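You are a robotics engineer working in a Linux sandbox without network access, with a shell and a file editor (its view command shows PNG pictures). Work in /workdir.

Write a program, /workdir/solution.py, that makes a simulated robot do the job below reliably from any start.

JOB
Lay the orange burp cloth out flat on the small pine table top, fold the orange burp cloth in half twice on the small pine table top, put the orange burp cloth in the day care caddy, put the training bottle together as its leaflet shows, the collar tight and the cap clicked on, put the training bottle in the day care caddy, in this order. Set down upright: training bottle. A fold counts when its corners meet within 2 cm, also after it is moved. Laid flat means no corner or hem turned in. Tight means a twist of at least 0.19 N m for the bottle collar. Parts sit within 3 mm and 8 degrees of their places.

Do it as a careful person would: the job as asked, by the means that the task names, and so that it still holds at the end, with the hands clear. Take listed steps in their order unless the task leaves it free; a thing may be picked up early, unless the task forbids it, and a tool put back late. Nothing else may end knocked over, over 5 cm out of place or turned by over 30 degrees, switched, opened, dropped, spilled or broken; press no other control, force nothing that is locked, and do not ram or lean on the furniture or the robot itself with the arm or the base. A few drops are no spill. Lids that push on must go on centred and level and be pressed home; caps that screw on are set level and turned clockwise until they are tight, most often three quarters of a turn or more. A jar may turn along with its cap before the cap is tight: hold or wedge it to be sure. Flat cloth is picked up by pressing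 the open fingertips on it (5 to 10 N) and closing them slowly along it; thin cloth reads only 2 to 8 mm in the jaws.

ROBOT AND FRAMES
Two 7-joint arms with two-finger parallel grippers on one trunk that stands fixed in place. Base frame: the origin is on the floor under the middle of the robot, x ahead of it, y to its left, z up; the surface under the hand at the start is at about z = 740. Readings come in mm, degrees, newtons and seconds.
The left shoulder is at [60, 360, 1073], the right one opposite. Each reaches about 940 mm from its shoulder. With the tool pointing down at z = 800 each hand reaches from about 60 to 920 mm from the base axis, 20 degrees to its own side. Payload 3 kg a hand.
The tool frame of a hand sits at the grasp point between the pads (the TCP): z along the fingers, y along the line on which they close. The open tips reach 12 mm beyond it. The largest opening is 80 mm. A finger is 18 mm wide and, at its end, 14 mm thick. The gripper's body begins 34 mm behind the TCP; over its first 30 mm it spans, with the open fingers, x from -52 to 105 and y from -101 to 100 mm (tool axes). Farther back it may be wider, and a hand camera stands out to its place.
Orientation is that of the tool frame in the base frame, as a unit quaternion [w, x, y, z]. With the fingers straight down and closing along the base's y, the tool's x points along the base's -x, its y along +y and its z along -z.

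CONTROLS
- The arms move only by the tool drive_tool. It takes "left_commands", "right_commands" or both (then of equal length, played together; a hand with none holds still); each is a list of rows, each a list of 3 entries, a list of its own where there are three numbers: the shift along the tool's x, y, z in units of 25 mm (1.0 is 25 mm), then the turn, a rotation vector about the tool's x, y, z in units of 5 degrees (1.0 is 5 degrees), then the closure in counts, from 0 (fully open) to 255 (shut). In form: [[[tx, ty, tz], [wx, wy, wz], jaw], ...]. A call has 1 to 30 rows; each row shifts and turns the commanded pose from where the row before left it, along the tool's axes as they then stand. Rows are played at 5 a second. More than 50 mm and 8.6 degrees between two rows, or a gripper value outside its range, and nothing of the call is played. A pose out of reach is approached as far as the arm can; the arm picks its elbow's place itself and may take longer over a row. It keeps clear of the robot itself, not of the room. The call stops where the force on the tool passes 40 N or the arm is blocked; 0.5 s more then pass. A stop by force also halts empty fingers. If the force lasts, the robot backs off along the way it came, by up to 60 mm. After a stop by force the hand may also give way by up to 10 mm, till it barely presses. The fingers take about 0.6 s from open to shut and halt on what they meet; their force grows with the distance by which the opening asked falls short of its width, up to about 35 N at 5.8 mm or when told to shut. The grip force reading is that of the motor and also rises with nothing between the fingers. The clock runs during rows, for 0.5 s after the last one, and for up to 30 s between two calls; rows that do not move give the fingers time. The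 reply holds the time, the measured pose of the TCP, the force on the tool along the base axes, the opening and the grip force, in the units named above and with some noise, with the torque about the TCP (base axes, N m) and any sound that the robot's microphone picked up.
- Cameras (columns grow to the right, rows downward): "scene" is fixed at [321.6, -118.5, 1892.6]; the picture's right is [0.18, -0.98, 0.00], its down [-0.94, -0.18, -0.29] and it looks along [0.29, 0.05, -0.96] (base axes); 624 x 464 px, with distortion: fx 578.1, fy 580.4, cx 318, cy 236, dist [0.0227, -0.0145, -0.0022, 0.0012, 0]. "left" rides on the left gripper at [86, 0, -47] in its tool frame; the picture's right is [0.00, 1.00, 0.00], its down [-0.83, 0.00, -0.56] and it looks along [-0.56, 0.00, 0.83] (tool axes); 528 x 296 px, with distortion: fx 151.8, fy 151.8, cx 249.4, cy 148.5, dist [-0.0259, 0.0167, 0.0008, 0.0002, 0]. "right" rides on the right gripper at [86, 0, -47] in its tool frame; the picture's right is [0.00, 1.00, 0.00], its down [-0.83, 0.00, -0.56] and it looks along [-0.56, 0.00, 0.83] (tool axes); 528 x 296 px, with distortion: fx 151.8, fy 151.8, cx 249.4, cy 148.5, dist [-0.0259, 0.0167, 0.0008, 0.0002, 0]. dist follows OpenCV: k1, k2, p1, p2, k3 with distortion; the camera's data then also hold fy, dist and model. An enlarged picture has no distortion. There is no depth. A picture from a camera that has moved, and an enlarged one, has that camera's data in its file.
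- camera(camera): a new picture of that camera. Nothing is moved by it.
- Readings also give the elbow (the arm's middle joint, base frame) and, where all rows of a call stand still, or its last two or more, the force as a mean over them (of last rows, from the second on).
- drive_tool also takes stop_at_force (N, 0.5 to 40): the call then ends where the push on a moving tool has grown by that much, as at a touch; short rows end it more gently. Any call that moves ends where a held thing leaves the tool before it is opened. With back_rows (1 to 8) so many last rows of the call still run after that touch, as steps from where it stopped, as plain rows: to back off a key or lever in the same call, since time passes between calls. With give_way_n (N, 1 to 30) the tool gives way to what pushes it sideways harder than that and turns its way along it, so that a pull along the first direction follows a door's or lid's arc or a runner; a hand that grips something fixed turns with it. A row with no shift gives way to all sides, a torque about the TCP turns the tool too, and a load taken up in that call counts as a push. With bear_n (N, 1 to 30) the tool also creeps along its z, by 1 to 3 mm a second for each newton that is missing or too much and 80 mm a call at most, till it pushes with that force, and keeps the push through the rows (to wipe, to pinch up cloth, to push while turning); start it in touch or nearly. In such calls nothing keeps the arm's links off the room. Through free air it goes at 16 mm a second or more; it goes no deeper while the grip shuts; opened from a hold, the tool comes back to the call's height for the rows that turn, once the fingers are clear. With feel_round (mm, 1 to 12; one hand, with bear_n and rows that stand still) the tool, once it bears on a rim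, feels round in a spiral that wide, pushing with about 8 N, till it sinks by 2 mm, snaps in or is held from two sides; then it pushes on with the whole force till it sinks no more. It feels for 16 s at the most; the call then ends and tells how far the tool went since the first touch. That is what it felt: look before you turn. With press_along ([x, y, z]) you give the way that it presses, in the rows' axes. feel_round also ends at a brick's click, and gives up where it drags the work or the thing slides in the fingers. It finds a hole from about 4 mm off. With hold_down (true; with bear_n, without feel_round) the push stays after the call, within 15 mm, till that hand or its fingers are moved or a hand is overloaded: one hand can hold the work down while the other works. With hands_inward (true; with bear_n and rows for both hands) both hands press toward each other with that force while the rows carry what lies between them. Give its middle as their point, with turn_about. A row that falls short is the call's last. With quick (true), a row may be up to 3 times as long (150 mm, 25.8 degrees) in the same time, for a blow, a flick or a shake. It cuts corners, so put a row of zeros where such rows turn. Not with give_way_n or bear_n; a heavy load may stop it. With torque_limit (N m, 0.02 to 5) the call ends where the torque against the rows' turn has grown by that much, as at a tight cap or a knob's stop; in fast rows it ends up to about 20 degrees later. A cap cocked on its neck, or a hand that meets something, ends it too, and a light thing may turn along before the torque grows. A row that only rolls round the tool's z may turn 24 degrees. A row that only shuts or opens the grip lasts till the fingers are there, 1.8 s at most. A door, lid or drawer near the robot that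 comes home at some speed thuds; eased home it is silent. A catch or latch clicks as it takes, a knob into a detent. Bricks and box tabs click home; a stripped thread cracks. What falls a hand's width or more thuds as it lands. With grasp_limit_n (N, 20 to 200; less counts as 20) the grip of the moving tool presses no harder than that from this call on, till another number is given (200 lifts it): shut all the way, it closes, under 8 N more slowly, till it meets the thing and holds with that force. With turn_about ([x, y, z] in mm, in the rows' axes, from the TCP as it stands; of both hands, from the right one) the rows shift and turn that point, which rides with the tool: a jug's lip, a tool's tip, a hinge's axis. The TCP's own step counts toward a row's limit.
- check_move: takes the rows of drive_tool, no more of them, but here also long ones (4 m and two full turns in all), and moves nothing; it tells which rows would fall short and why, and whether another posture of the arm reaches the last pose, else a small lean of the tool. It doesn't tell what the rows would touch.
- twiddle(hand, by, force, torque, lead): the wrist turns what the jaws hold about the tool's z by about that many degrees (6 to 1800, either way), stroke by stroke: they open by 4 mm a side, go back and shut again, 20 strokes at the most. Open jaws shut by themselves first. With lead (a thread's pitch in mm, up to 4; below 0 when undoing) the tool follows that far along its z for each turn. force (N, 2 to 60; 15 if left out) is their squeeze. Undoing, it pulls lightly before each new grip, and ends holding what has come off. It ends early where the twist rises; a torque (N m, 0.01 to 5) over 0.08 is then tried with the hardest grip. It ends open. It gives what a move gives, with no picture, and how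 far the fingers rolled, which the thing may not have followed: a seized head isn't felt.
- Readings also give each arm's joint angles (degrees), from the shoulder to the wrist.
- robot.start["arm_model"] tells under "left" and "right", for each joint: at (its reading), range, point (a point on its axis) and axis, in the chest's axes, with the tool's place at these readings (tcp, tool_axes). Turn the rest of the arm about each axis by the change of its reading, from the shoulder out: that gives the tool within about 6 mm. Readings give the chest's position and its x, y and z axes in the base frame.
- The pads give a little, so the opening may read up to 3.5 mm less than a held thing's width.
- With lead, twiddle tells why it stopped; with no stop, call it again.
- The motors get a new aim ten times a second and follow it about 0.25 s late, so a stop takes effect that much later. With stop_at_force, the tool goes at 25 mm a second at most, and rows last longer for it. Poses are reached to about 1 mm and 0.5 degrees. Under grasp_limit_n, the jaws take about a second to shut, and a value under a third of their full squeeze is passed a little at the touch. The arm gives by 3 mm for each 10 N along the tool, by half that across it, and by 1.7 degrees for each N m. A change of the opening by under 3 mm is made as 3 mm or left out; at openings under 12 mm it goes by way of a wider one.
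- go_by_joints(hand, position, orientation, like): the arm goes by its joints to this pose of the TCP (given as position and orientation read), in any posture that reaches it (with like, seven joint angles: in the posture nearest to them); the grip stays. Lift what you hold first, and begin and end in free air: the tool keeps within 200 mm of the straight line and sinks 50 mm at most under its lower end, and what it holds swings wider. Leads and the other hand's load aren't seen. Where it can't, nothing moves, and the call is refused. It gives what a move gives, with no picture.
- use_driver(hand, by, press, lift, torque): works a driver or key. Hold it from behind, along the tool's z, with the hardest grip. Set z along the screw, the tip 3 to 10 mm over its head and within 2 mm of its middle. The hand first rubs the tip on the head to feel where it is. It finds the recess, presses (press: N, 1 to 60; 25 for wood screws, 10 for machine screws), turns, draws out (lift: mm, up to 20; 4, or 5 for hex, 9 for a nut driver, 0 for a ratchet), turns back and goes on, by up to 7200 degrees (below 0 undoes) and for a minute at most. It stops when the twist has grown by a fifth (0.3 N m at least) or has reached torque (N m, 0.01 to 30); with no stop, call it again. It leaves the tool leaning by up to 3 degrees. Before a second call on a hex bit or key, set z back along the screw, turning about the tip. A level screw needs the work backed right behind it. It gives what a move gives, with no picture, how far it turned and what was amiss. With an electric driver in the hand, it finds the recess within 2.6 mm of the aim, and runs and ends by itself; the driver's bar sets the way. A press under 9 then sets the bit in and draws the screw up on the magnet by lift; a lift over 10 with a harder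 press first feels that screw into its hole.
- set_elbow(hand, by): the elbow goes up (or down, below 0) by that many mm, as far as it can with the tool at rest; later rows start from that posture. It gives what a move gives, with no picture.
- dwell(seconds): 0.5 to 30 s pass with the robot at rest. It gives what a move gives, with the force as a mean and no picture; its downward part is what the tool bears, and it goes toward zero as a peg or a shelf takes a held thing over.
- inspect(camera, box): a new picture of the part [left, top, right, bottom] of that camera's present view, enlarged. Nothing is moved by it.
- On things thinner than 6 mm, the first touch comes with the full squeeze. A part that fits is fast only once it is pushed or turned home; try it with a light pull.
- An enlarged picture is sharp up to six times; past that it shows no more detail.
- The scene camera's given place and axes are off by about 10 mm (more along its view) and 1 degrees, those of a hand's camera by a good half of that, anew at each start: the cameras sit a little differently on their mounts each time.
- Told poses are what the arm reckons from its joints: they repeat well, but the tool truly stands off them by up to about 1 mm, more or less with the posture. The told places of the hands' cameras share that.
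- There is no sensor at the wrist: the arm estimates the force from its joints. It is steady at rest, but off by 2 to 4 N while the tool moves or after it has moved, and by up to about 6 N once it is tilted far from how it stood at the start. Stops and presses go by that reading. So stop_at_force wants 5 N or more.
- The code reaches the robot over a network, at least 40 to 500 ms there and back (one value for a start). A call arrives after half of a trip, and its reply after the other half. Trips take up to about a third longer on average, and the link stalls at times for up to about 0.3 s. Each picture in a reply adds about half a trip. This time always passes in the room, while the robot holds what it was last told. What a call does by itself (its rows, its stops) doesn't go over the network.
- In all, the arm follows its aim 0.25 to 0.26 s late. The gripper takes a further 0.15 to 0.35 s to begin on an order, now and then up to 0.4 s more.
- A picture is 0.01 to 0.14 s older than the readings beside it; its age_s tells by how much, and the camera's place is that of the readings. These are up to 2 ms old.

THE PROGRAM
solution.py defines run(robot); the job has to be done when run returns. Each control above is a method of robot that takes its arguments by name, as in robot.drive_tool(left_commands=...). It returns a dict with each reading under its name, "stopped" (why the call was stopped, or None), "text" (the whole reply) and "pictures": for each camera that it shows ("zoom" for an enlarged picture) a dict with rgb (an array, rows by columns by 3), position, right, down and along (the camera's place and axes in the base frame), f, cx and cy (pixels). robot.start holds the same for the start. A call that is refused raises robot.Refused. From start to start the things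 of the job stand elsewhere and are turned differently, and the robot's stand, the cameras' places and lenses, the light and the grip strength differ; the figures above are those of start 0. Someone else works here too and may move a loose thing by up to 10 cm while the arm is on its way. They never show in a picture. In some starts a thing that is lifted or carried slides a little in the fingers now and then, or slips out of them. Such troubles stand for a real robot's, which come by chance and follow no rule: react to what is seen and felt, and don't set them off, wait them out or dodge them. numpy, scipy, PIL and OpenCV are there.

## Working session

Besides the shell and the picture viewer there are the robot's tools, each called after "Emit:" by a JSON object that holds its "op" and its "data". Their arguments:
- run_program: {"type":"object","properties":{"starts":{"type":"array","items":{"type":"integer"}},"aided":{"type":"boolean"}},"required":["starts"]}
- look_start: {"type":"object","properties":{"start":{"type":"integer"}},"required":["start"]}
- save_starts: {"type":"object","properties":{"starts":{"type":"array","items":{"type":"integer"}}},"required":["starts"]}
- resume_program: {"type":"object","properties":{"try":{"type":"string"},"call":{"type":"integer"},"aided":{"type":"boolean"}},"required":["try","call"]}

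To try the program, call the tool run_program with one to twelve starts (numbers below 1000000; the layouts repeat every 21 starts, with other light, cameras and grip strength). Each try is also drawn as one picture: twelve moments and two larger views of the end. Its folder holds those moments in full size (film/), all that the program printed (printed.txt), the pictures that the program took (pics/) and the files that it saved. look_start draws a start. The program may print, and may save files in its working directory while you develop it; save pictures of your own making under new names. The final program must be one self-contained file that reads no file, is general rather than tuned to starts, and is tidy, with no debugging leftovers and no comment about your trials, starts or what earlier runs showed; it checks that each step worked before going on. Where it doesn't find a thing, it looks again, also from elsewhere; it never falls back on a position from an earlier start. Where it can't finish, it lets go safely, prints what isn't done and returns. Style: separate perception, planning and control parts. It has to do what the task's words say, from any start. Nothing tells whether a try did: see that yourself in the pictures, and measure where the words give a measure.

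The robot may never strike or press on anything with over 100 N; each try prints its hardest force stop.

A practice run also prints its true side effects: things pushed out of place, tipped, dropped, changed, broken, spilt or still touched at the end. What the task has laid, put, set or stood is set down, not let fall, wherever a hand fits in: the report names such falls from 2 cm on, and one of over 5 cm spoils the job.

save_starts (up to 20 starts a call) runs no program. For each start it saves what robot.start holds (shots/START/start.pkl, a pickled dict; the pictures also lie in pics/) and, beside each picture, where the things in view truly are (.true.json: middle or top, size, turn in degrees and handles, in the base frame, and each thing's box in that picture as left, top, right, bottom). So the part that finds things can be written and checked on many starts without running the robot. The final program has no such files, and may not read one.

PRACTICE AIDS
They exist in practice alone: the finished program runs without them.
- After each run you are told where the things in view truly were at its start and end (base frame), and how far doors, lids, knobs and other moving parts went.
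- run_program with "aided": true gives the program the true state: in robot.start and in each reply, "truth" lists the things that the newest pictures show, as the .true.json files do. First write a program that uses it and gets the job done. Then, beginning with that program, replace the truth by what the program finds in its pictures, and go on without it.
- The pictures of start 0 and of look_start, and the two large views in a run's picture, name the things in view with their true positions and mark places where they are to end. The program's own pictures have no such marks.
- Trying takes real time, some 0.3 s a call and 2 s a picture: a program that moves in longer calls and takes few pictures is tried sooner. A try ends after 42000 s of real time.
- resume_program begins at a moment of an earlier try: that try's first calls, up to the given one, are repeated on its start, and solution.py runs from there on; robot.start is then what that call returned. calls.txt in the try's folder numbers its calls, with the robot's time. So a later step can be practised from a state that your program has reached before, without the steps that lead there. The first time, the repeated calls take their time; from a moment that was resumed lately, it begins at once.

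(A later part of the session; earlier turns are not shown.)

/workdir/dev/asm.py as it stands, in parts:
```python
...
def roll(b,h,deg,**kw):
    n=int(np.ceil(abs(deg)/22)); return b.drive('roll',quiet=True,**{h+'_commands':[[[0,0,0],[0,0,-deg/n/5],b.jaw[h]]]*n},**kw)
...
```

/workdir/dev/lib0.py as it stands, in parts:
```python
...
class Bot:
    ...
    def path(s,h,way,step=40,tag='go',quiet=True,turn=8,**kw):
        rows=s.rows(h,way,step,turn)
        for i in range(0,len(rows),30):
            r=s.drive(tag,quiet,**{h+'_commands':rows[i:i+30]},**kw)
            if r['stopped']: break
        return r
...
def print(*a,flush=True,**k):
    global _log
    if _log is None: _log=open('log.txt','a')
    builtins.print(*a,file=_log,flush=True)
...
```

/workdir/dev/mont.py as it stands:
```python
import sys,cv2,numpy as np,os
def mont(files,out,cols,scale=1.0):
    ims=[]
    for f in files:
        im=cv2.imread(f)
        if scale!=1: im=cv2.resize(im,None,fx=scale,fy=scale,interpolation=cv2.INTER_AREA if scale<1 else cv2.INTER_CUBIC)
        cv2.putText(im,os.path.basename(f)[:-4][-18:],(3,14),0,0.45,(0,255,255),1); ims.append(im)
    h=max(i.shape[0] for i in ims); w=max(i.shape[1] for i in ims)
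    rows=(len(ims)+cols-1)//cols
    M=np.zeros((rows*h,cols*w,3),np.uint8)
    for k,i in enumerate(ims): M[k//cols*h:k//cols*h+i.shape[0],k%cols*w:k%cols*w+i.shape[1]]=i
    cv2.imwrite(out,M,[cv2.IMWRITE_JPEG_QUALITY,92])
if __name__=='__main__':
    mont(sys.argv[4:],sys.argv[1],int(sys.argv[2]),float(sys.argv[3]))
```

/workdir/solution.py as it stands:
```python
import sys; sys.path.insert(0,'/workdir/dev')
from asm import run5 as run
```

```bash
cd /workdir; cat > src/10_base.py <<'EOF'
"""Fold the burp cloth, assemble the training bottle and pack both into the day care caddy.

Millimetres, degrees and newtons in the base frame throughout. A hand's pose is the vector
(x, y, z, yaw, lean_x, lean_y): the fingers point down, are turned by yaw about the vertical,
and the wrist then leans toward (lean_x, lean_y) by that vector's length.
"""
from dataclasses import dataclass

import cv2
import numpy as np
from scipy import ndimage, optimize
from scipy.spatial.transform import Rotation

LEFT, RIGHT = "left", "right"
TABLE_Z = 740.0
TIP = 12.0
FULL_OPENING = 80.0
SHOULDER = {LEFT: np.array([60.0, 360.0, 1073.0]), RIGHT: np.array([60.0, -360.0, 1073.0])}
CAMERA_ON_TOOL = np.array([86.0, 0.0, -47.0])


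class Trouble(Exception):
    """A step did not have its intended effect."""


# ======================================================================================
# Geometry
# ======================================================================================

def unit(vector):
    return np.asarray(vector, float) / np.linalg.norm(vector)


def heading(angle):
    return np.array([np.cos(np.radians(angle)), np.sin(np.radians(angle))])


def bearing(vector):
    return np.degrees(np.arctan2(vector[1], vector[0]))


def wrap(angle, around=0.0, period=360.0):
    return (angle - around + period / 2) % period - period / 2 + around


def pose(xy, z, yaw=0.0, lean=(0.0, 0.0)):
    return np.array([xy[0], xy[1], z, yaw, lean[0], lean[1]], float)


def shifted(start, dx=0.0, dy=0.0, dz=0.0):
    return start + np.array([dx, dy, dz, 0.0, 0.0, 0.0])


def leaning(lean):
    return Rotation.from_rotvec([-lean[1], lean[0], 0.0], degrees=True).as_matrix()


def tool_axes(hand_pose):
    """The tool's x, y and z axes as columns."""
    turn = Rotation.from_euler("z", hand_pose[3], degrees=True).as_matrix()
    return leaning(hand_pose[4:6]) @ turn @ np.diag([-1.0, 1.0, -1.0])


def middle_yaw(hand, xy):
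    """The middle of the wrist's range of turn when the hand is over xy."""
    return bearing(np.asarray(xy)[:2] - SHOULDER[hand][:2]) + (45.0 if hand == RIGHT else -45.0)


def pose_from_reading(hand, position, quaternion):
    axes = Rotation.from_quat(np.roll(quaternion, -1)).as_matrix()
    up = -axes[:, 2]
    lean = np.degrees(np.arctan2(np.hypot(up[0], up[1]), up[2])) * heading(bearing(up))
    yaw = bearing(-(leaning(lean).T @ axes)[:, 0])
    return pose(position, position[2], wrap(yaw, middle_yaw(hand, position)), lean)


def camera_over(target, distance, yaw, tilt):
    """The pose that puts the hand camera straight over target, the tool tilted to bring it into view."""
    result = pose(target, 0.0, yaw, tilt * heading(yaw))
    result[:3] = np.asarray(target, float) + [0.0, 0.0, distance] - tool_axes(result) @ CAMERA_ON_TOOL
    return result
EOF
cat > src/20_control.py <<'EOF'


# ======================================================================================
# Control
# ======================================================================================

class Arms:
    """Drives the hands through poses and keeps the latest readings."""

    ROWS_PER_CALL = 30

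    def __init__(self, robot):
        self.robot = robot
        self.readings = dict(robot.start)
        self.asked_opening = {LEFT: FULL_OPENING, RIGHT: FULL_OPENING}

    def pose(self, hand):
        return pose_from_reading(hand, self.readings[hand + "_position"], self.readings[hand + "_orientation"])

    def opening(self, hand):
        return self.readings[hand + "_width"]

    def drive(self, steps, **options):
        """Plays steps, hand -> [(shift, turn, opening)] in the tool's axes; returns why it stopped, or None."""
        for first in range(0, len(next(iter(steps.values()))), self.ROWS_PER_CALL):
            commands = {}
            for hand, rows in steps.items():
                rows = rows[first:first + self.ROWS_PER_CALL]
                commands[hand + "_commands"] = [
                    [(np.asarray(shift) / 25).tolist(), (np.asarray(turn) / 5).tolist(),
                     float(np.clip(255 * (1 - opening / FULL_OPENING), 0, 255))]
                    for shift, turn, opening in rows]
                self.asked_opening[hand] = rows[-1][2]
            self.readings.update(self.robot.drive_tool(**commands, **options))
            if self.readings["stopped"]:
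                return self.readings["stopped"]
        return None

    def follow(self, tracks, openings=None, **options):
        """Plays one row for each pose of the tracks, hand -> [pose]."""
        steps = {}
        for hand, track in tracks.items():
            track = [self.pose(hand), *track]
            axes = [tool_axes(p) for p in track]
            steps[hand] = [
                (axes[i].T @ (track[i + 1][:3] - track[i][:3]),
                 Rotation.from_matrix(axes[i].T @ axes[i + 1]).as_rotvec(degrees=True),
                 self.asked_opening[hand] if openings is None else openings[i])
                for i in range(len(track) - 1)]
        return self.drive(steps, **options)

    def try_move(self, ways, step=40.0, turn=8.0, rest=0, **options):
        """Moves the hands together along straight lines through their waypoints, hand -> [pose]."""
        tracks = {hand: [self.pose(hand)] for hand in ways}
        for goals in zip(*ways.values()):
            changes = [goal - track[-1] for goal, track in zip(goals, tracks.values())]
            count = int(np.ceil(max(max(np.linalg.norm(c[:3]) / step, (abs(c[3]) + np.hypot(*c[4:])) / turn, 1)
                                    for c in changes)))
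            for change, track in zip(changes, tracks.values()):
                track.extend([track[-1] + change * i / count for i in range(1, count + 1)])
        return self.follow({hand: track[1:] + track[-1:] * rest for hand, track in tracks.items()}, **options)

    def move_together(self, ways, step=40.0, tolerance=4.0, **options):
        stopped = self.try_move(ways, step, **options)
        for hand, way in ways.items():
            miss = self.pose(hand) - way[-1]
            if np.linalg.norm(miss[:3]) > tolerance or np.linalg.norm(miss[3:]) > 3:
                raise Trouble(f"the {hand} hand did not get where it was sent ({stopped or 'out of reach'})")

    def move(self, hand, *way, step=40.0, **options):
        self.move_together({hand: way}, step, **options)

    def hold(self, hands, rows, **options):
        """Rows that stand still, e.g. to let a press build up."""
        return self.drive({h: [((0, 0, 0), (0, 0, 0), self.asked_opening[h])] * rows for h in hands}, **options)

    def set_opening(self, hands, opening, rows=1, **options):
        return self.drive({h: [((0, 0, 0), (0, 0, 0), opening)] * rows for h in hands}, **options)
EOF
cat > dev/devlib.py <<'EOF'
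"""dev helpers: build the sources into a module, logging proxy"""
import glob,types,sys,pickle,os,builtins,time,json
import numpy as np
np.set_printoptions(precision=1,suppress=True,linewidth=220)
def source(): return ''.join(open(f).read() for f in sorted(glob.glob('/workdir/src/*.py')))
def build(src=None):
    src=src or source()
    m=types.ModuleType('core'); sys.modules['core']=m
    import linecache; linecache.cache['core.py']=(len(src),None,src.splitlines(True),'core.py')
    exec(compile(src,'core.py','exec'),m.__dict__); return m
class Proxy:
    def __init__(s,robot):
        s.r=robot; s.start=robot.start; s.Refused=robot.Refused; s.truth={}; s.n=0; s.last=robot.start; s.note(robot.start); s.f=open('calls.log','a')
    def note(s,r):
        for t in r.get('truth') or []: s.truth[t['name']]=t
    def __getattr__(s,name):
        fn=getattr(s.r,name)
        def call(**k):
            r=fn(**k); s.n+=1; s.note(r)
            if name!='check_move': s.last=r
            hs=[h for h in('left','right') if h+'_commands' in k and h+'_position' in r]
            extra=[l[:80] for l in r['text'].split('\n') if not l.startswith(('left_','right_','time','chest','stops so far'))] if name=='drive_tool' else ''
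            print(s.n,r.get('time'),name,{a:b for a,b in k.items() if not a.endswith('commands')} or '',*[f"{h[0]}[{len(k[h+'_commands'])}] {r[h+'_position']} F{r[h+'_force']} Tz{r[h+'_ft_torque'][2]} w{r[h+'_width']} g{r[h+'_grasp_force']}" for h in hs],extra or '',file=s.f,flush=True)
            return r
        return call
EOF
cat > dev/collect.py <<'EOF'
from devlib import *
K=build(); globals().update({k:v for k,v in K.__dict__.items() if not k.startswith('__')})
import cv2
def run(robot):
    r=Proxy(robot); a=Arms(r); out={}
    def keep(tag,h,box=None):
        q=r.inspect(camera=h,box=box) if box else r.camera(camera=h); p=dict(q['pictures']['zoom' if box else h]); p['pose']=pose_from_reading(h,q[h+'_position'],q[h+'_orientation']); p['hand']=h; out[tag]=p; return p
    def zoom(tag,h,P,rad):
        ps=a.pose(h); R=tool_axes(ps); c=ps[:3]+R@CAMERA_ON_TOOL; d=R.T@(np.array(P,float)-c)
        x,y,z=d[1],d@[-.83,0,-.56],d@[-.56,0,.83]; u,v=249.4+151.8*x/z,148.5+151.8*y/z; hv=max(25,151.8*rad/z); hu=hv*528/296
        v=np.clip(v,hv,296-hv); keep(tag,h,[int(u-hu),int(v-hv),int(u+hu),int(v+hv)])
    r.camera(camera='scene')
    a.move_together({h:[pose(a.pose(h),1090)] for h in (LEFT,RIGHT)})
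    for i,(x,z,yaw,tilt) in enumerate(((470,390,0,22),(470,390,-55,22),(470,390,0,0),(470,390,55,22),(400,300,0,10))):
        a.move_together({h:[camera_over([x,y,740],z,yaw,tilt)] for h,y in ((LEFT,210),(RIGHT,-190))},rest=1)
        for h in (LEFT,RIGHT): keep(f'cal{i}{h}',h)
    T=r.truth; c=np.array(T['small pine table top']['top']); xe=c[0]-355
    a.move(LEFT,pose([450,330],1090))
    a.move(RIGHT,camera_over([max(c[0]-140,500),c[1]-280,740],380,0,20),rest=1); keep('caddy',RIGHT); keep('caddyz',RIGHT,[60,0,440,213])
    a.move(RIGHT,camera_over([xe+170,c[1]-20,740],380,90,20),rest=1); keep('cloth',RIGHT); keep('clothz',RIGHT,[60,0,440,213])
    a.move(RIGHT,pose([480,-330],1090))
    for i,dx in enumerate((-190,-20)):
        a.move(LEFT,camera_over([c[0]+dx,c[1]+290,740],380,-90,20),rest=1); keep(f'parts{i}',LEFT); keep(f'partsz{i}',LEFT,[90,0,410,180])
    for n in ('training bottle','name band','handle ring','air vent','bottle nipple','bottle collar','travel cap'):
        t=T[n]; P=np.array(t['centre']); a.try_move({LEFT:[pose(P[:2]-[15,0],900 if n!='training bottle' else 930,-45)]},rest=1); zoom(n,LEFT,P,70)
    a.move(LEFT,shifted(a.pose(LEFT),-60,0,100),tolerance=99)
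    pickle.dump(dict(pics=out,truth=T),open('data.pkl','wb'))
EOF
echo "import sys; sys.path.insert(0,'/workdir/dev')
from collect import run" > solution.py; python3 -c "
import sys; sys.path.insert(0,'/workdir/dev'); import collect; print(collect.camera_over([470,210,740],390,-55,22))"; df -h /workdir | tail -1; du -sh runs
```

```text
[ 505.6  159.1 1054.2  -55.    12.6  -18. ]
/dev/vda        252G  2.0G   80G   3% /
619M	runs
```

Emit:
{"op": "run_program", "data": {"starts": [102,115], "aided": true}}

```text
start 102: the program crashed; ended at 3 s after 4 calls; force stops 0; side effects: none; picture: runs/080_start102/film.png
truly, at the start (base frame, mm): orange burp cloth middle [413.0, -72.0, 751.0], its own corners [[318.0, -171.0, 741.0], [557.0, -235.0, 745.0], [509.0, 31.0, 741.0], [269.0, 91.0, 742.0]], 60% lying open; small pine table top top [610.0, -82.0, 740.0], turned 90.0 degrees; day caddy top [470.0, -395.0, 744.0], turned -90.0 degrees; training bottle middle [541.0, 211.0, 789.0], turned -7.0 degrees; name band middle [765.0, 264.0, 749.0], turned -86.0 degrees; handle ring middle [308.0, 289.0, 757.0], turned 73.0 degrees; air vent middle [415.0, 147.0, 751.0], turned 150.0 degrees; bottle nipple middle [642.0, 163.0, 758.0], turned -101.0 degrees; bottle collar middle [315.0, 158.0, 752.0], turned -32.0 degrees; travel cap middle [793.0, 166.0, 761.0], turned 102.0 degrees; day care caddy middle [470.0, -395.0, 770.0], turned -90.0 degrees; chocolate chip blondie middle [510.0, 483.0, 754.0], turned -93.0 degrees; bottle leaflet middle [794.0, -157.0, 873.0], turned -96.0 degrees; lemon bar middle [400.0, 483.0, 754.0], turned -89.0 degrees
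truly, at the end (base frame, mm): orange burp cloth middle [413.0, -72.0, 751.0], its own corners [[318.0, -171.0, 741.0], [557.0, -235.0, 745.0], [509.0, 31.0, 741.0], [269.0, 91.0, 742.0]], 60% lying open; small pine table top top [610.0, -82.0, 740.0], turned 90.0 degrees; day caddy top [470.0, -395.0, 744.0], turned -90.0 degrees; training bottle middle [541.0, 211.0, 789.0], turned -7.0 degrees; name band middle [765.0, 264.0, 749.0], turned -86.0 degrees; handle ring middle [308.0, 289.0, 757.0], turned 73.0 degrees; air vent middle [415.0, 147.0, 751.0], turned 150.0 degrees; bottle nipple middle [642.0, 163.0, 758.0], turned -101.0 degrees; bottle collar middle [315.0, 158.0, 752.0], turned -32.0 degrees; travel cap middle [793.0, 166.0, 761.0], turned 102.0 degrees; bottle leaflet middle [794.0, -157.0, 873.0], turned -96.0 degrees; day care caddy middle [470.0, -395.0, 770.0], turned -90.0 degrees; chocolate chip blondie middle [510.0, 483.0, 754.0], turned -93.0 degrees; lemon bar middle [400.0, 483.0, 754.0], turned -89.0 degrees; small baking sheet middle [455.0, 520.0, 746.0], turned -90.0 degrees
Traceback (most recent call last):
  File "/workdir/dev/collect.py", line 16, in run
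    for h in (LEFT,RIGHT): keep(f'cal{i}{h}',h)
                           ~~~~^^^^^^^^^^^^^^^^
  File "/workdir/dev/collect.py", line 7, in keep
    q=r.inspect(camera=h,box=box) if box else r.camera(camera=h); p=dict(q['pictures']['zoom' if box else h]); p['pose']=pose_from_reading(h,q[h+'_position'],q[h+'_orientation']); p['hand']=h; out[tag]=p; return p
                                                                                                                                             ~^^^^^^^^^^^^^^^
KeyError: 'left_position'

start 115: the program crashed; ended at 3 s after 4 calls; force stops 0; side effects: none; picture: runs/080_start115/film.png
truly, at the start (base frame, mm): orange burp cloth middle [418.0, -59.0, 751.0], its own corners [[327.0, -161.0, 741.0], [565.0, -220.0, 746.0], [512.0, 46.0, 741.0], [271.0, 100.0, 742.0]], 60% lying open; small pine table top top [610.0, -82.0, 740.0], turned 90.0 degrees; day caddy top [470.0, -395.0, 744.0], turned -90.0 degrees; training bottle middle [430.0, 147.0, 789.0], turned 98.0 degrees; name band middle [563.0, 224.0, 749.0], turned 32.0 degrees; handle ring middle [330.0, 217.0, 757.0], turned 99.0 degrees; air vent middle [554.0, 313.0, 751.0], turned 22.0 degrees; bottle nipple middle [655.0, 74.0, 758.0], turned 28.0 degrees; bottle collar middle [427.0, 264.0, 752.0], turned -31.0 degrees; travel cap middle [800.0, 190.0, 761.0], turned 80.0 degrees; day care caddy middle [470.0, -395.0, 770.0], turned -90.0 degrees; chocolate chip blondie middle [510.0, 483.0, 754.0], turned -93.0 degrees; bottle leaflet middle [827.0, -102.0, 873.0], turned -87.0 degrees; lemon bar middle [400.0, 483.0, 754.0], turned -89.0 degrees; small baking sheet middle [455.0, 520.0, 746.0], turned -90.0 degrees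; raspberry bar middle [510.0, 558.0, 754.0], turned -91.0 degrees
truly, at the end (base frame, mm): orange burp cloth middle [418.0, -59.0, 751.0], its own corners [[327.0, -161.0, 741.0], [565.0, -220.0, 746.0], [512.0, 46.0, 741.0], [271.0, 100.0, 742.0]], 60% lying open; small pine table top top [610.0, -82.0, 740.0], turned 90.0 degrees; day caddy top [470.0, -395.0, 744.0], turned -90.0 degrees; training bottle middle [430.0, 147.0, 789.0], turned 98.0 degrees; name band middle [563.0, 224.0, 749.0], turned 32.0 degrees; handle ring middle [330.0, 217.0, 757.0], turned 99.0 degrees; air vent middle [554.0, 313.0, 751.0], turned 22.0 degrees; bottle nipple middle [655.0, 74.0, 758.0], turned 28.0 degrees; bottle collar middle [427.0, 264.0, 752.0], turned -31.0 degrees; travel cap middle [800.0, 190.0, 761.0], turned 80.0 degrees; day care caddy middle [470.0, -395.0, 770.0], turned -90.0 degrees; bottle leaflet middle [827.0, -102.0, 873.0], turned -87.0 degrees; chocolate chip blondie middle [510.0, 483.0, 754.0], turned -93.0 degrees; lemon bar middle [400.0, 483.0, 754.0], turned -89.0 degrees; small baking sheet middle [455.0, 520.0, 746.0], turned -90.0 degrees
Traceback (most recent call last):
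  File "/workdir/dev/collect.py", line 16, in run
    for h in (LEFT,RIGHT): keep(f'cal{i}{h}',h)
                           ~~~~^^^^^^^^^^^^^^^^
  File "/workdir/dev/collect.py", line 7, in keep
    q=r.inspect(camera=h,box=box) if box else r.camera(camera=h); p=dict(q['pictures']['zoom' if box else h]); p['pose']=pose_from_reading(h,q[h+'_position'],q[h+'_orientation']); p['hand']=h; out[tag]=p; return p
                                                                                                                                             ~^^^^^^^^^^^^^^^
KeyError: 'left_position'
```

```bash
cd /workdir; sed -i "s/p\['pose'\]=pose_from_reading(h,q\[h+'_position'\],q\[h+'_orientation'\])/p['pose']=a.pose(h)/; s/    T=r.truth; c=/    import layouts; T={**layouts.load(int(os.getcwd().split('start')[-1])%21),**r.truth}; c=/" dev/collect.py; rm -rf runs/080*
```

```text
(no output)
```

Emit:
{"op": "run_program", "data": {"starts": [102,107,113,121], "aided": true}}

```text
start 102: the program ran to its end; ended at 55 s after 46 calls; force stops 0; side effects: none; picture: runs/081_start102/film.png
truly, at the start (base frame, mm): orange burp cloth middle [413.0, -72.0, 751.0], its own corners [[318.0, -171.0, 741.0], [557.0, -235.0, 745.0], [509.0, 31.0, 741.0], [269.0, 91.0, 742.0]], 60% lying open; small pine table top top [610.0, -82.0, 740.0], turned 90.0 degrees; day caddy top [470.0, -395.0, 744.0], turned -90.0 degrees; training bottle middle [541.0, 211.0, 789.0], turned -7.0 degrees; name band middle [765.0, 264.0, 749.0], turned -86.0 degrees; handle ring middle [308.0, 289.0, 757.0], turned 73.0 degrees; air vent middle [415.0, 147.0, 751.0], turned 150.0 degrees; bottle nipple middle [642.0, 163.0, 758.0], turned -101.0 degrees; bottle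 collar middle [315.0, 158.0, 752.0], turned -32.0 degrees; travel cap middle [793.0, 166.0, 761.0], turned 102.0 degrees; day care caddy middle [470.0, -395.0, 770.0], turned -90.0 degrees; chocolate chip blondie middle [510.0, 483.0, 754.0], turned -93.0 degrees; bottle leaflet middle [794.0, -157.0, 873.0], turned -96.0 degrees; lemon bar middle [400.0, 483.0, 754.0], turned -89.0 degrees
truly, at the end (base frame, mm): orange burp cloth middle [413.0, -72.0, 751.0], its own corners [[318.0, -171.0, 741.0], [557.0, -235.0, 745.0], [509.0, 31.0, 741.0], [269.0, 91.0, 742.0]], 60% lying open; small pine table top top [610.0, -82.0, 740.0], turned 90.0 degrees; day caddy top [470.0, -395.0, 744.0], turned -90.0 degrees; training bottle middle [541.0, 211.0, 789.0], turned -7.0 degrees; name band middle [765.0, 264.0, 749.0], turned -86.0 degrees; handle ring middle [308.0, 289.0, 757.0], turned 73.0 degrees; air vent middle [415.0, 147.0, 751.0], turned 150.0 degrees; bottle nipple middle [642.0, 163.0, 758.0], turned -101.0 degrees; bottle collar middle [315.0, 158.0, 752.0], turned -32.0 degrees; travel cap middle [793.0, 166.0, 761.0], turned 102.0 degrees; day care caddy middle [470.0, -395.0, 770.0], turned -90.0 degrees; bottle leaflet middle [794.0, -157.0, 873.0], turned -96.0 degrees

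start 107: the program ran to its end; ended at 53 s after 46 calls; force stops 0; side effects: none; picture: runs/081_start107/film.png
truly, at the start (base frame, mm): orange burp cloth middle [690.0, 0.0, 751.0], its own corners [[612.0, -114.0, 741.0], [857.0, -139.0, 746.0], [768.0, 117.0, 741.0], [522.0, 138.0, 742.0]], 60% lying open; small pine table top top [810.0, -33.0, 740.0], turned 90.0 degrees; day caddy top [670.0, -345.0, 744.0], turned -90.0 degrees; training bottle middle [731.0, 284.0, 789.0], turned -76.0 degrees; name band middle [779.0, 173.0, 749.0], turned -108.0 degrees; handle ring middle [498.0, 272.0, 757.0], turned -50.0 degrees; air vent middle [686.0, 386.0, 751.0], turned -135.0 degrees; bottle nipple middle [822.0, 291.0, 758.0], turned -51.0 degrees; bottle collar middle [635.0, 175.0, 752.0], turned 114.0 degrees; travel cap middle [545.0, 410.0, 761.0], turned -78.0 degrees; day care caddy middle [670.0, -345.0, 770.0], turned -90.0 degrees; lemon bar middle [600.0, 532.0, 754.0], turned -89.0 degrees
truly, at the end (base frame, mm): orange burp cloth middle [690.0, 0.0, 751.0], its own corners [[612.0, -114.0, 741.0], [857.0, -139.0, 746.0], [768.0, 117.0, 741.0], [522.0, 138.0, 742.0]], 60% lying open; small pine table top top [810.0, -33.0, 740.0], turned 90.0 degrees; day caddy top [670.0, -345.0, 744.0], turned -90.0 degrees; training bottle middle [731.0, 284.0, 789.0], turned -76.0 degrees; name band middle [779.0, 173.0, 749.0], turned -108.0 degrees; handle ring middle [498.0, 272.0, 757.0], turned -50.0 degrees; air vent middle [686.0, 386.0, 751.0], turned -135.0 degrees; bottle nipple middle [822.0, 291.0, 758.0], turned -51.0 degrees; bottle collar middle [635.0, 175.0, 752.0], turned 114.0 degrees; travel cap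 middle [545.0, 410.0, 761.0], turned -78.0 degrees; lemon bar middle [600.0, 532.0, 754.0], turned -89.0 degrees; fudge brownie middle [600.0, 608.0, 754.0], turned -87.0 degrees; small baking sheet middle [655.0, 570.0, 746.0], turned -90.0 degrees; chocolate chip blondie middle [710.0, 532.0, 754.0], turned -93.0 degrees; day care caddy middle [670.0, -345.0, 770.0], turned -90.0 degrees; raspberry bar middle [710.0, 608.0, 754.0], turned -91.0 degrees

start 113: the program crashed; ended at 33 s after 29 calls; force stops 0; side effects: none; picture: runs/081_start113/film.png
truly, at the start (base frame, mm): orange burp cloth middle [720.0, -158.0, 751.0], its own corners [[638.0, -267.0, 741.0], [879.0, -307.0, 746.0], [805.0, -46.0, 741.0], [561.0, -9.0, 742.0]], 60% lying open; small pine table top top [810.0, -132.0, 740.0], turned 90.0 degrees; day caddy top [670.0, -445.0, 744.0], turned -90.0 degrees; training bottle middle [792.0, 252.0, 789.0], turned -177.0 degrees; name band middle [716.0, 109.0, 749.0], turned 138.0 degrees; handle ring middle [508.0, 159.0, 757.0], turned -93.0 degrees; air vent middle [553.0, 281.0, 751.0], turned 30.0 degrees; bottle nipple middle [613.0, 128.0, 758.0], turned 6.0 degrees; bottle collar middle [646.0, 211.0, 752.0], turned -45.0 degrees; travel cap middle [815.0, 132.0, 761.0], turned 134.0 degrees; lemon bar middle [600.0, 433.0, 754.0], turned -89.0 degrees; day care caddy middle [670.0, -445.0, 770.0], turned -90.0 degrees; chocolate chip blondie middle [710.0, 433.0, 754.0], turned -93.0 degrees; fudge brownie middle [600.0, 508.0, 754.0], turned -87.0 degrees; small baking sheet middle [655.0, 470.0, 746.0], turned -90.0 degrees
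truly, at the end (base frame, mm): orange burp cloth middle [720.0, -158.0, 751.0], its own corners [[638.0, -267.0, 741.0], [879.0, -307.0, 746.0], [805.0, -46.0, 741.0], [561.0, -9.0, 742.0]], 60% lying open; small pine table top top [810.0, -132.0, 740.0], turned 90.0 degrees; day caddy top [670.0, -445.0, 744.0], turned -90.0 degrees; training bottle middle [792.0, 252.0, 789.0], turned -177.0 degrees; name band middle [716.0, 109.0, 749.0], turned 138.0 degrees; handle ring middle [508.0, 159.0, 757.0], turned -93.0 degrees; air vent middle [553.0, 281.0, 751.0], turned 30.0 degrees; bottle nipple middle [613.0, 128.0, 758.0], turned 6.0 degrees; bottle collar middle [646.0, 211.0, 752.0], turned -45.0 degrees; travel cap middle [815.0, 132.0, 761.0], turned 134.0 degrees; bottle leaflet middle [995.0, -149.0, 873.0], turned -94.0 degrees; day care caddy middle [670.0, -445.0, 770.0], turned -90.0 degrees; chocolate chip blondie middle [710.0, 433.0, 754.0], turned -93.0 degrees
Traceback (most recent call last):
  File "/workdir/dev/collect.py", line 23, in run
    a.move(LEFT,camera_over([c[0]+dx,c[1]+290,740],380,-90,20),rest=1); keep(f'parts{i}',LEFT); keep(f'partsz{i}',LEFT,[90,0,410,180])
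    ~~~~~~^^^^^^^^^^^^^^^^^^^^^^^^^^^^^^^^^^^^^^^^^^^^^^^^^^^^^^^^^^^^
  File "core.py", line 152, in move
    self.move_together({hand: way}, step, **options)
    ~~~~~~~~~~~~~~~~~~^^^^^^^^^^^^^^^^^^^^^^^^^^^^^^
  File "core.py", line 149, in move_together
    raise Trouble(f"the {hand} hand did not get where it was sent ({stopped or 'out of reach'})")
core.Trouble: the left hand did not get where it was sent (out of reach)

start 121: the program ran to its end; ended at 63 s after 46 calls; force stops 0; side effects: none; picture: runs/081_start121/film.png
truly, at the start (base frame, mm): orange burp cloth middle [563.0, -112.0, 751.0], its own corners [[468.0, -212.0, 741.0], [704.0, -277.0, 746.0], [660.0, -10.0, 741.0], [422.0, 53.0, 742.0]], 60% lying open; small pine table top top [710.0, -83.0, 740.0], turned 90.0 degrees; day caddy top [570.0, -395.0, 744.0], turned -90.0 degrees; training bottle middle [642.0, 142.0, 789.0], turned -60.0 degrees; name band middle [778.0, 101.0, 749.0], turned 35.0 degrees; handle ring middle [475.0, 239.0, 757.0], turned 166.0 degrees; air vent middle [464.0, 346.0, 751.0], turned 78.0 degrees; bottle nipple middle [476.0, 145.0, 758.0], turned 165.0 degrees; bottle collar middle [590.0, 269.0, 752.0], turned 18.0 degrees; travel cap middle [753.0, 310.0, 761.0], turned 30.0 degrees; day care caddy middle [570.0, -395.0, 770.0], turned -90.0 degrees; chocolate chip blondie middle [610.0, 483.0, 754.0], turned -93.0 degrees; lemon bar middle [500.0, 483.0, 754.0], turned -89.0 degrees; small baking sheet middle [555.0, 520.0, 746.0], turned -90.0 degrees
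truly, at the end (base frame, mm): orange burp cloth middle [563.0, -112.0, 751.0], its own corners [[468.0, -212.0, 741.0], [704.0, -277.0, 746.0], [660.0, -10.0, 741.0], [422.0, 53.0, 742.0]], 60% lying open; small pine table top top [710.0, -83.0, 740.0], turned 90.0 degrees; day caddy top [570.0, -395.0, 744.0], turned -90.0 degrees; training bottle middle [642.0, 142.0, 789.0], turned -60.0 degrees; name band middle [778.0, 101.0, 749.0], turned 35.0 degrees; handle ring middle [475.0, 239.0, 757.0], turned 166.0 degrees; air vent middle [464.0, 346.0, 751.0], turned 78.0 degrees; bottle nipple middle [476.0, 145.0, 758.0], turned 165.0 degrees; bottle collar middle [590.0, 269.0, 752.0], turned 18.0 degrees; travel cap middle [753.0, 310.0, 761.0], turned 30.0 degrees; chocolate chip blondie middle [610.0, 483.0, 754.0], turned -93.0 degrees; lemon bar middle [500.0, 483.0, 754.0], turned -89.0 degrees; day care caddy middle [570.0, -395.0, 770.0], turned -90.0 degrees; small baking sheet middle [555.0, 520.0, 746.0], turned -90.0 degrees; raspberry bar middle [610.0, 558.0, 754.0], turned -91.0 degrees
```

```bash
cd /workdir; R=$(ls -d runs/*start107); python3 dev/mont.py view/a.jpg 5 0.6 $(ls $R/pics/*.png | grep -v 000_ | grep -v scene)
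```

```text
(no output)
```

View /workdir/view/a.jpg

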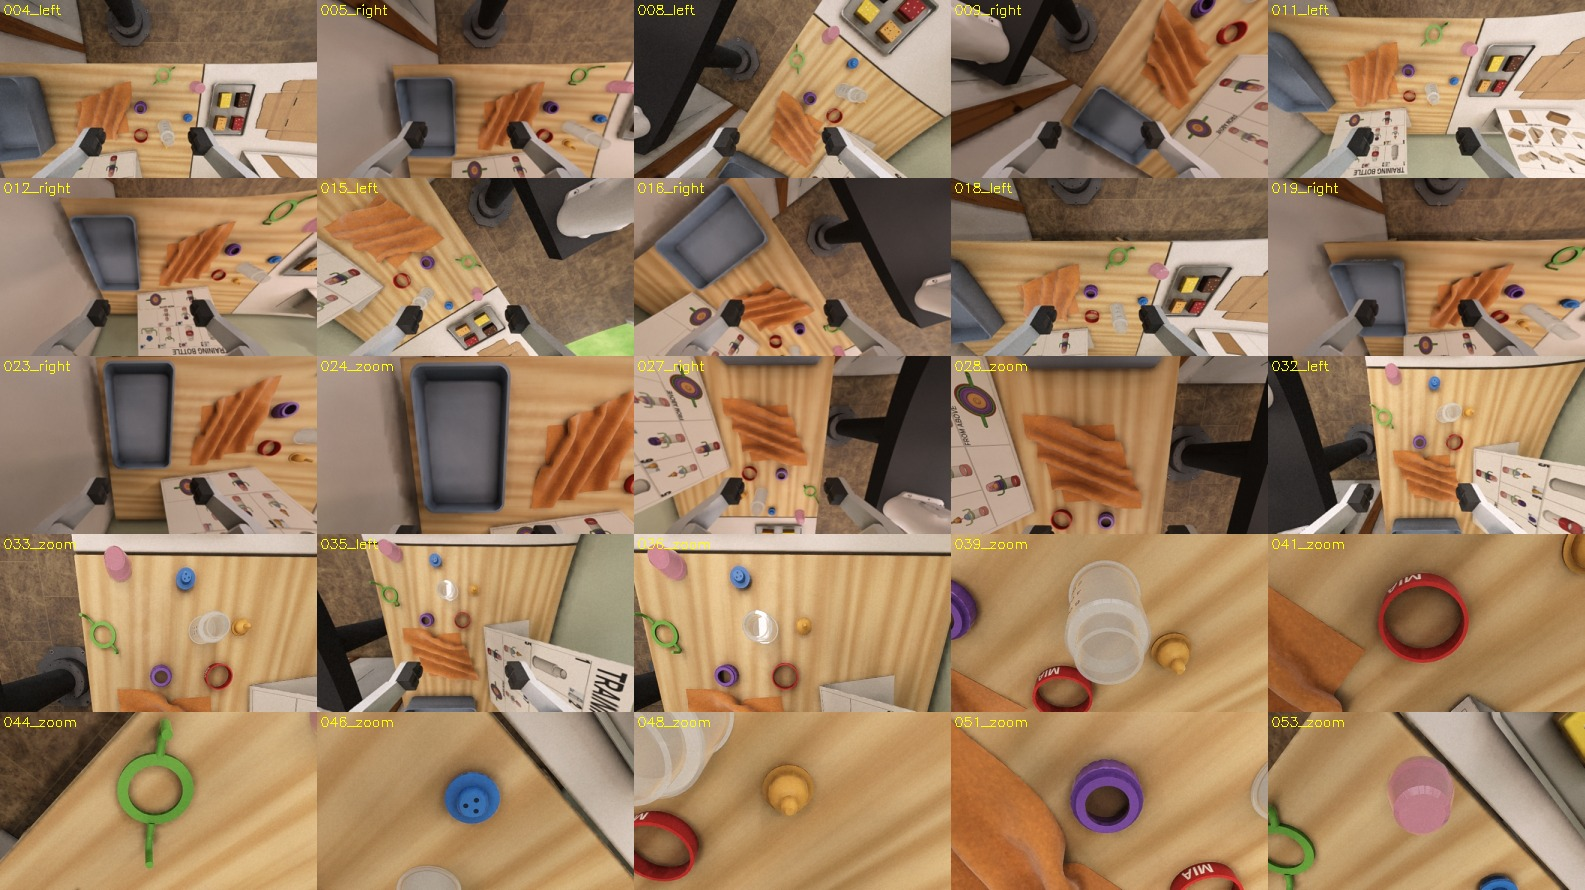

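```bash
cd /workdir; sed -i "s/a.move(LEFT,camera_over(\[c\[0\]+dx,c\[1\]+290,740\],380,-90,20),rest=1)/a.try_move({LEFT:[camera_over([min(c[0]+dx,700),c[1]+290,740],380,-90,20)]},rest=1)/" dev/collect.py; rm -rf runs/081_start113; cat > src/30_vision.py <<'EOF'


# ======================================================================================
# Perception: cameras
# ======================================================================================

class View:
    """A picture and the camera that took it. mount is that camera's error: shift and turn in its own axes."""

    def __init__(self, picture, mount=np.zeros(6)):
        told = np.array([picture["right"], picture["down"], picture["along"]], float)
        self.axes = Rotation.from_rotvec(mount[3:], degrees=True).as_matrix() @ told
        self.centre = np.array(picture["position"], float) + mount[:3] @ told
        self.matrix = np.array([[picture["f"], 0, picture["cx"]],
                                [0, picture.get("fy", picture["f"]), picture["cy"]], [0, 0, 1]], float)
        self.distortion = np.array(picture.get("dist", np.zeros(5)), float)
        self.rgb = np.asarray(picture["rgb"])

    def project(self, points):
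        """Pixels of points (..., 3); far off the picture for points that are out of view."""
        local = (np.asarray(points, float) - self.centre) @ self.axes.T
        depth = np.maximum(local[..., 2], 1e-3)
        x, y = np.clip(local[..., 0] / depth, -3, 3), np.clip(local[..., 1] / depth, -3, 3)
        k1, k2, p1, p2, k3 = self.distortion
        r2 = x * x + y * y
        gain = 1 + r2 * (k1 + r2 * (k2 + r2 * k3))
        bent = np.stack([x * gain + 2 * p1 * x * y + p2 * (r2 + 2 * x * x),
                         y * gain + p1 * (r2 + 2 * y * y) + 2 * p2 * x * y], -1)
        return bent * self.matrix[[0, 1], [0, 1]] + self.matrix[:2, 2]

    def rays(self, pixels):
        criteria = (cv2.TERM_CRITERIA_COUNT, 40, 0)
        flat = cv2.undistortPointsIter(np.asarray(pixels, float).reshape(-1, 1, 2), self.matrix, self.distortion,
                                       None, None, criteria).reshape(-1, 2)
        rays = np.c_[flat, np.ones(len(flat))] @ self.axes
        return rays / np.linalg.norm(rays, axis=1, keepdims=True)

    def sample(self, image, points):
        """The values of image, which has this picture's size, at points (..., 3); NaN outside it."""
        pixels = self.project(points).astype(np.float32)
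        grid = pixels.reshape(-1, pixels.shape[-2], 2)
        values = cv2.remap(np.asarray(image, np.float32), grid, None, cv2.INTER_LINEAR,
                           borderValue=(np.nan,) * 4)
        return values.reshape(pixels.shape[:-1] + np.shape(image)[2:])

    def beyond_fingers(self):
        """A mask of the part of a hand camera's picture that its own gripper cannot hide."""
        rows = (np.arange(self.rgb.shape[0]) - self.matrix[1, 2]) / self.matrix[1, 1]
        return np.repeat((rows < 0.26)[:, None], self.rgb.shape[1], 1)


class Grid:
    """A level lattice of points over a rectangle; the first index runs along x, the second along y."""

    def __init__(self, low, high, pitch):
        self.low, self.pitch = np.array(low, float), pitch
        steps = [np.arange(a, b, pitch) for a, b in zip(low, high)]
        self.xy = np.stack(np.meshgrid(*steps, indexing="ij"), -1)

    @classmethod
    def around(cls, centre, half, pitch):
        return cls(np.asarray(centre)[:2] - half, np.asarray(centre)[:2] + half + pitch / 2, pitch)

    def at(self, z):
        return np.dstack([self.xy, np.full(self.xy.shape[:2], float(z))])

    def locate(self, pixels):
        """Positions of OpenCV's (column, row) points in an image over this grid."""
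        return self.low + self.pitch * np.asarray(pixels, float).reshape(-1, 2)[:, ::-1]


def texture(view, grid):
    """The table plane as seen in view, with shading removed, and where that is valid."""
    grey = np.log(view.rgb.mean(2) + 8.0)
    plane = view.sample(np.where(view.beyond_fingers(), grey, np.nan), grid.at(TABLE_Z))
    valid = np.isfinite(plane)
    plane = np.where(valid, plane, np.nanmedian(plane))
    detail = ndimage.gaussian_filter(plane, 0.8) - ndimage.gaussian_filter(plane, 5)
    return (128 + 120 * np.tanh(4 * detail)).astype(np.uint8), ndimage.binary_erosion(valid, iterations=10)


def track_features(views):
    """Pixels of the first view's features in every view, (views, features, 2); NaN where one is lost."""
    grid = Grid.around(views[0].centre + [130, 0, 0], 450, 2.0)
    planes = [texture(view, grid) for view in views]
    first, first_valid = planes[0]
    seeds = cv2.goodFeaturesToTrack(first, 500, 0.02, 6, mask=first_valid.astype(np.uint8), blockSize=7)
    if seeds is None:
        raise Trouble("the hand camera sees nothing")
    tracks = []
    for view, (plane, valid) in zip(views, planes):
        found, ok, _ = cv2.calcOpticalFlowPyrLK(first, plane, seeds, None, winSize=(15, 15), maxLevel=3)
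        back, _, _ = cv2.calcOpticalFlowPyrLK(plane, first, found, None, winSize=(15, 15), maxLevel=3)
        found = found.reshape(-1, 2)
        ok = (ok.ravel() > 0) & (np.linalg.norm(back - seeds, axis=2).ravel() < 0.4)
        ok &= ndimage.map_coordinates(valid, found[:, ::-1].T, order=0) > 0
        pixels = view.project(np.c_[grid.locate(found), np.full(len(found), TABLE_Z)])
        tracks.append(np.where(ok[:, None], pixels, np.nan))
    return np.array(tracks)


def find_mount_error(pictures):
    """How the camera really sits on its hand, from pictures of the resting scene taken at several poses."""
    views = [View(picture) for picture in pictures]
    tracks = track_features(views)
    seen = np.isfinite(tracks[..., 0])
    usable = (seen.sum(0) >= 3) & seen[-2:].any(0)
    tracks, seen = np.nan_to_num(tracks[:, usable]), seen[:, usable]
    if usable.sum() < 25:
        raise Trouble("too little detail to calibrate a hand camera")
    local = np.array([view.rays(track) @ view.axes.T for view, track in zip(views, tracks)])

    def misses(mount):
        moved = [View(picture, mount) for picture in pictures]
        centres = np.array([view.centre for view in moved])[:, None]
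        rays = np.array([ray @ view.axes for ray, view in zip(local, moved)])
        across = (np.eye(3) - rays[..., :, None] * rays[..., None, :]) * seen[..., None, None]
        points = np.linalg.solve(across.sum(0) + 1e-9 * np.eye(3), (across @ centres[..., None]).sum(0))
        offsets = points[..., 0] - centres
        angles = (across @ offsets[..., None])[..., 0] / np.linalg.norm(offsets, axis=2, keepdims=True)
        return np.r_[angles[seen].ravel() * 1000, mount / [10, 10, 10, 1, 1, 1]]

    mount = np.zeros(6)
    for scale in (4.0, 1.0):
        mount = optimize.least_squares(misses, mount, loss="cauchy", f_scale=scale, diff_step=None).x
    return mount
EOF
echo
```

```text
(no output)
```

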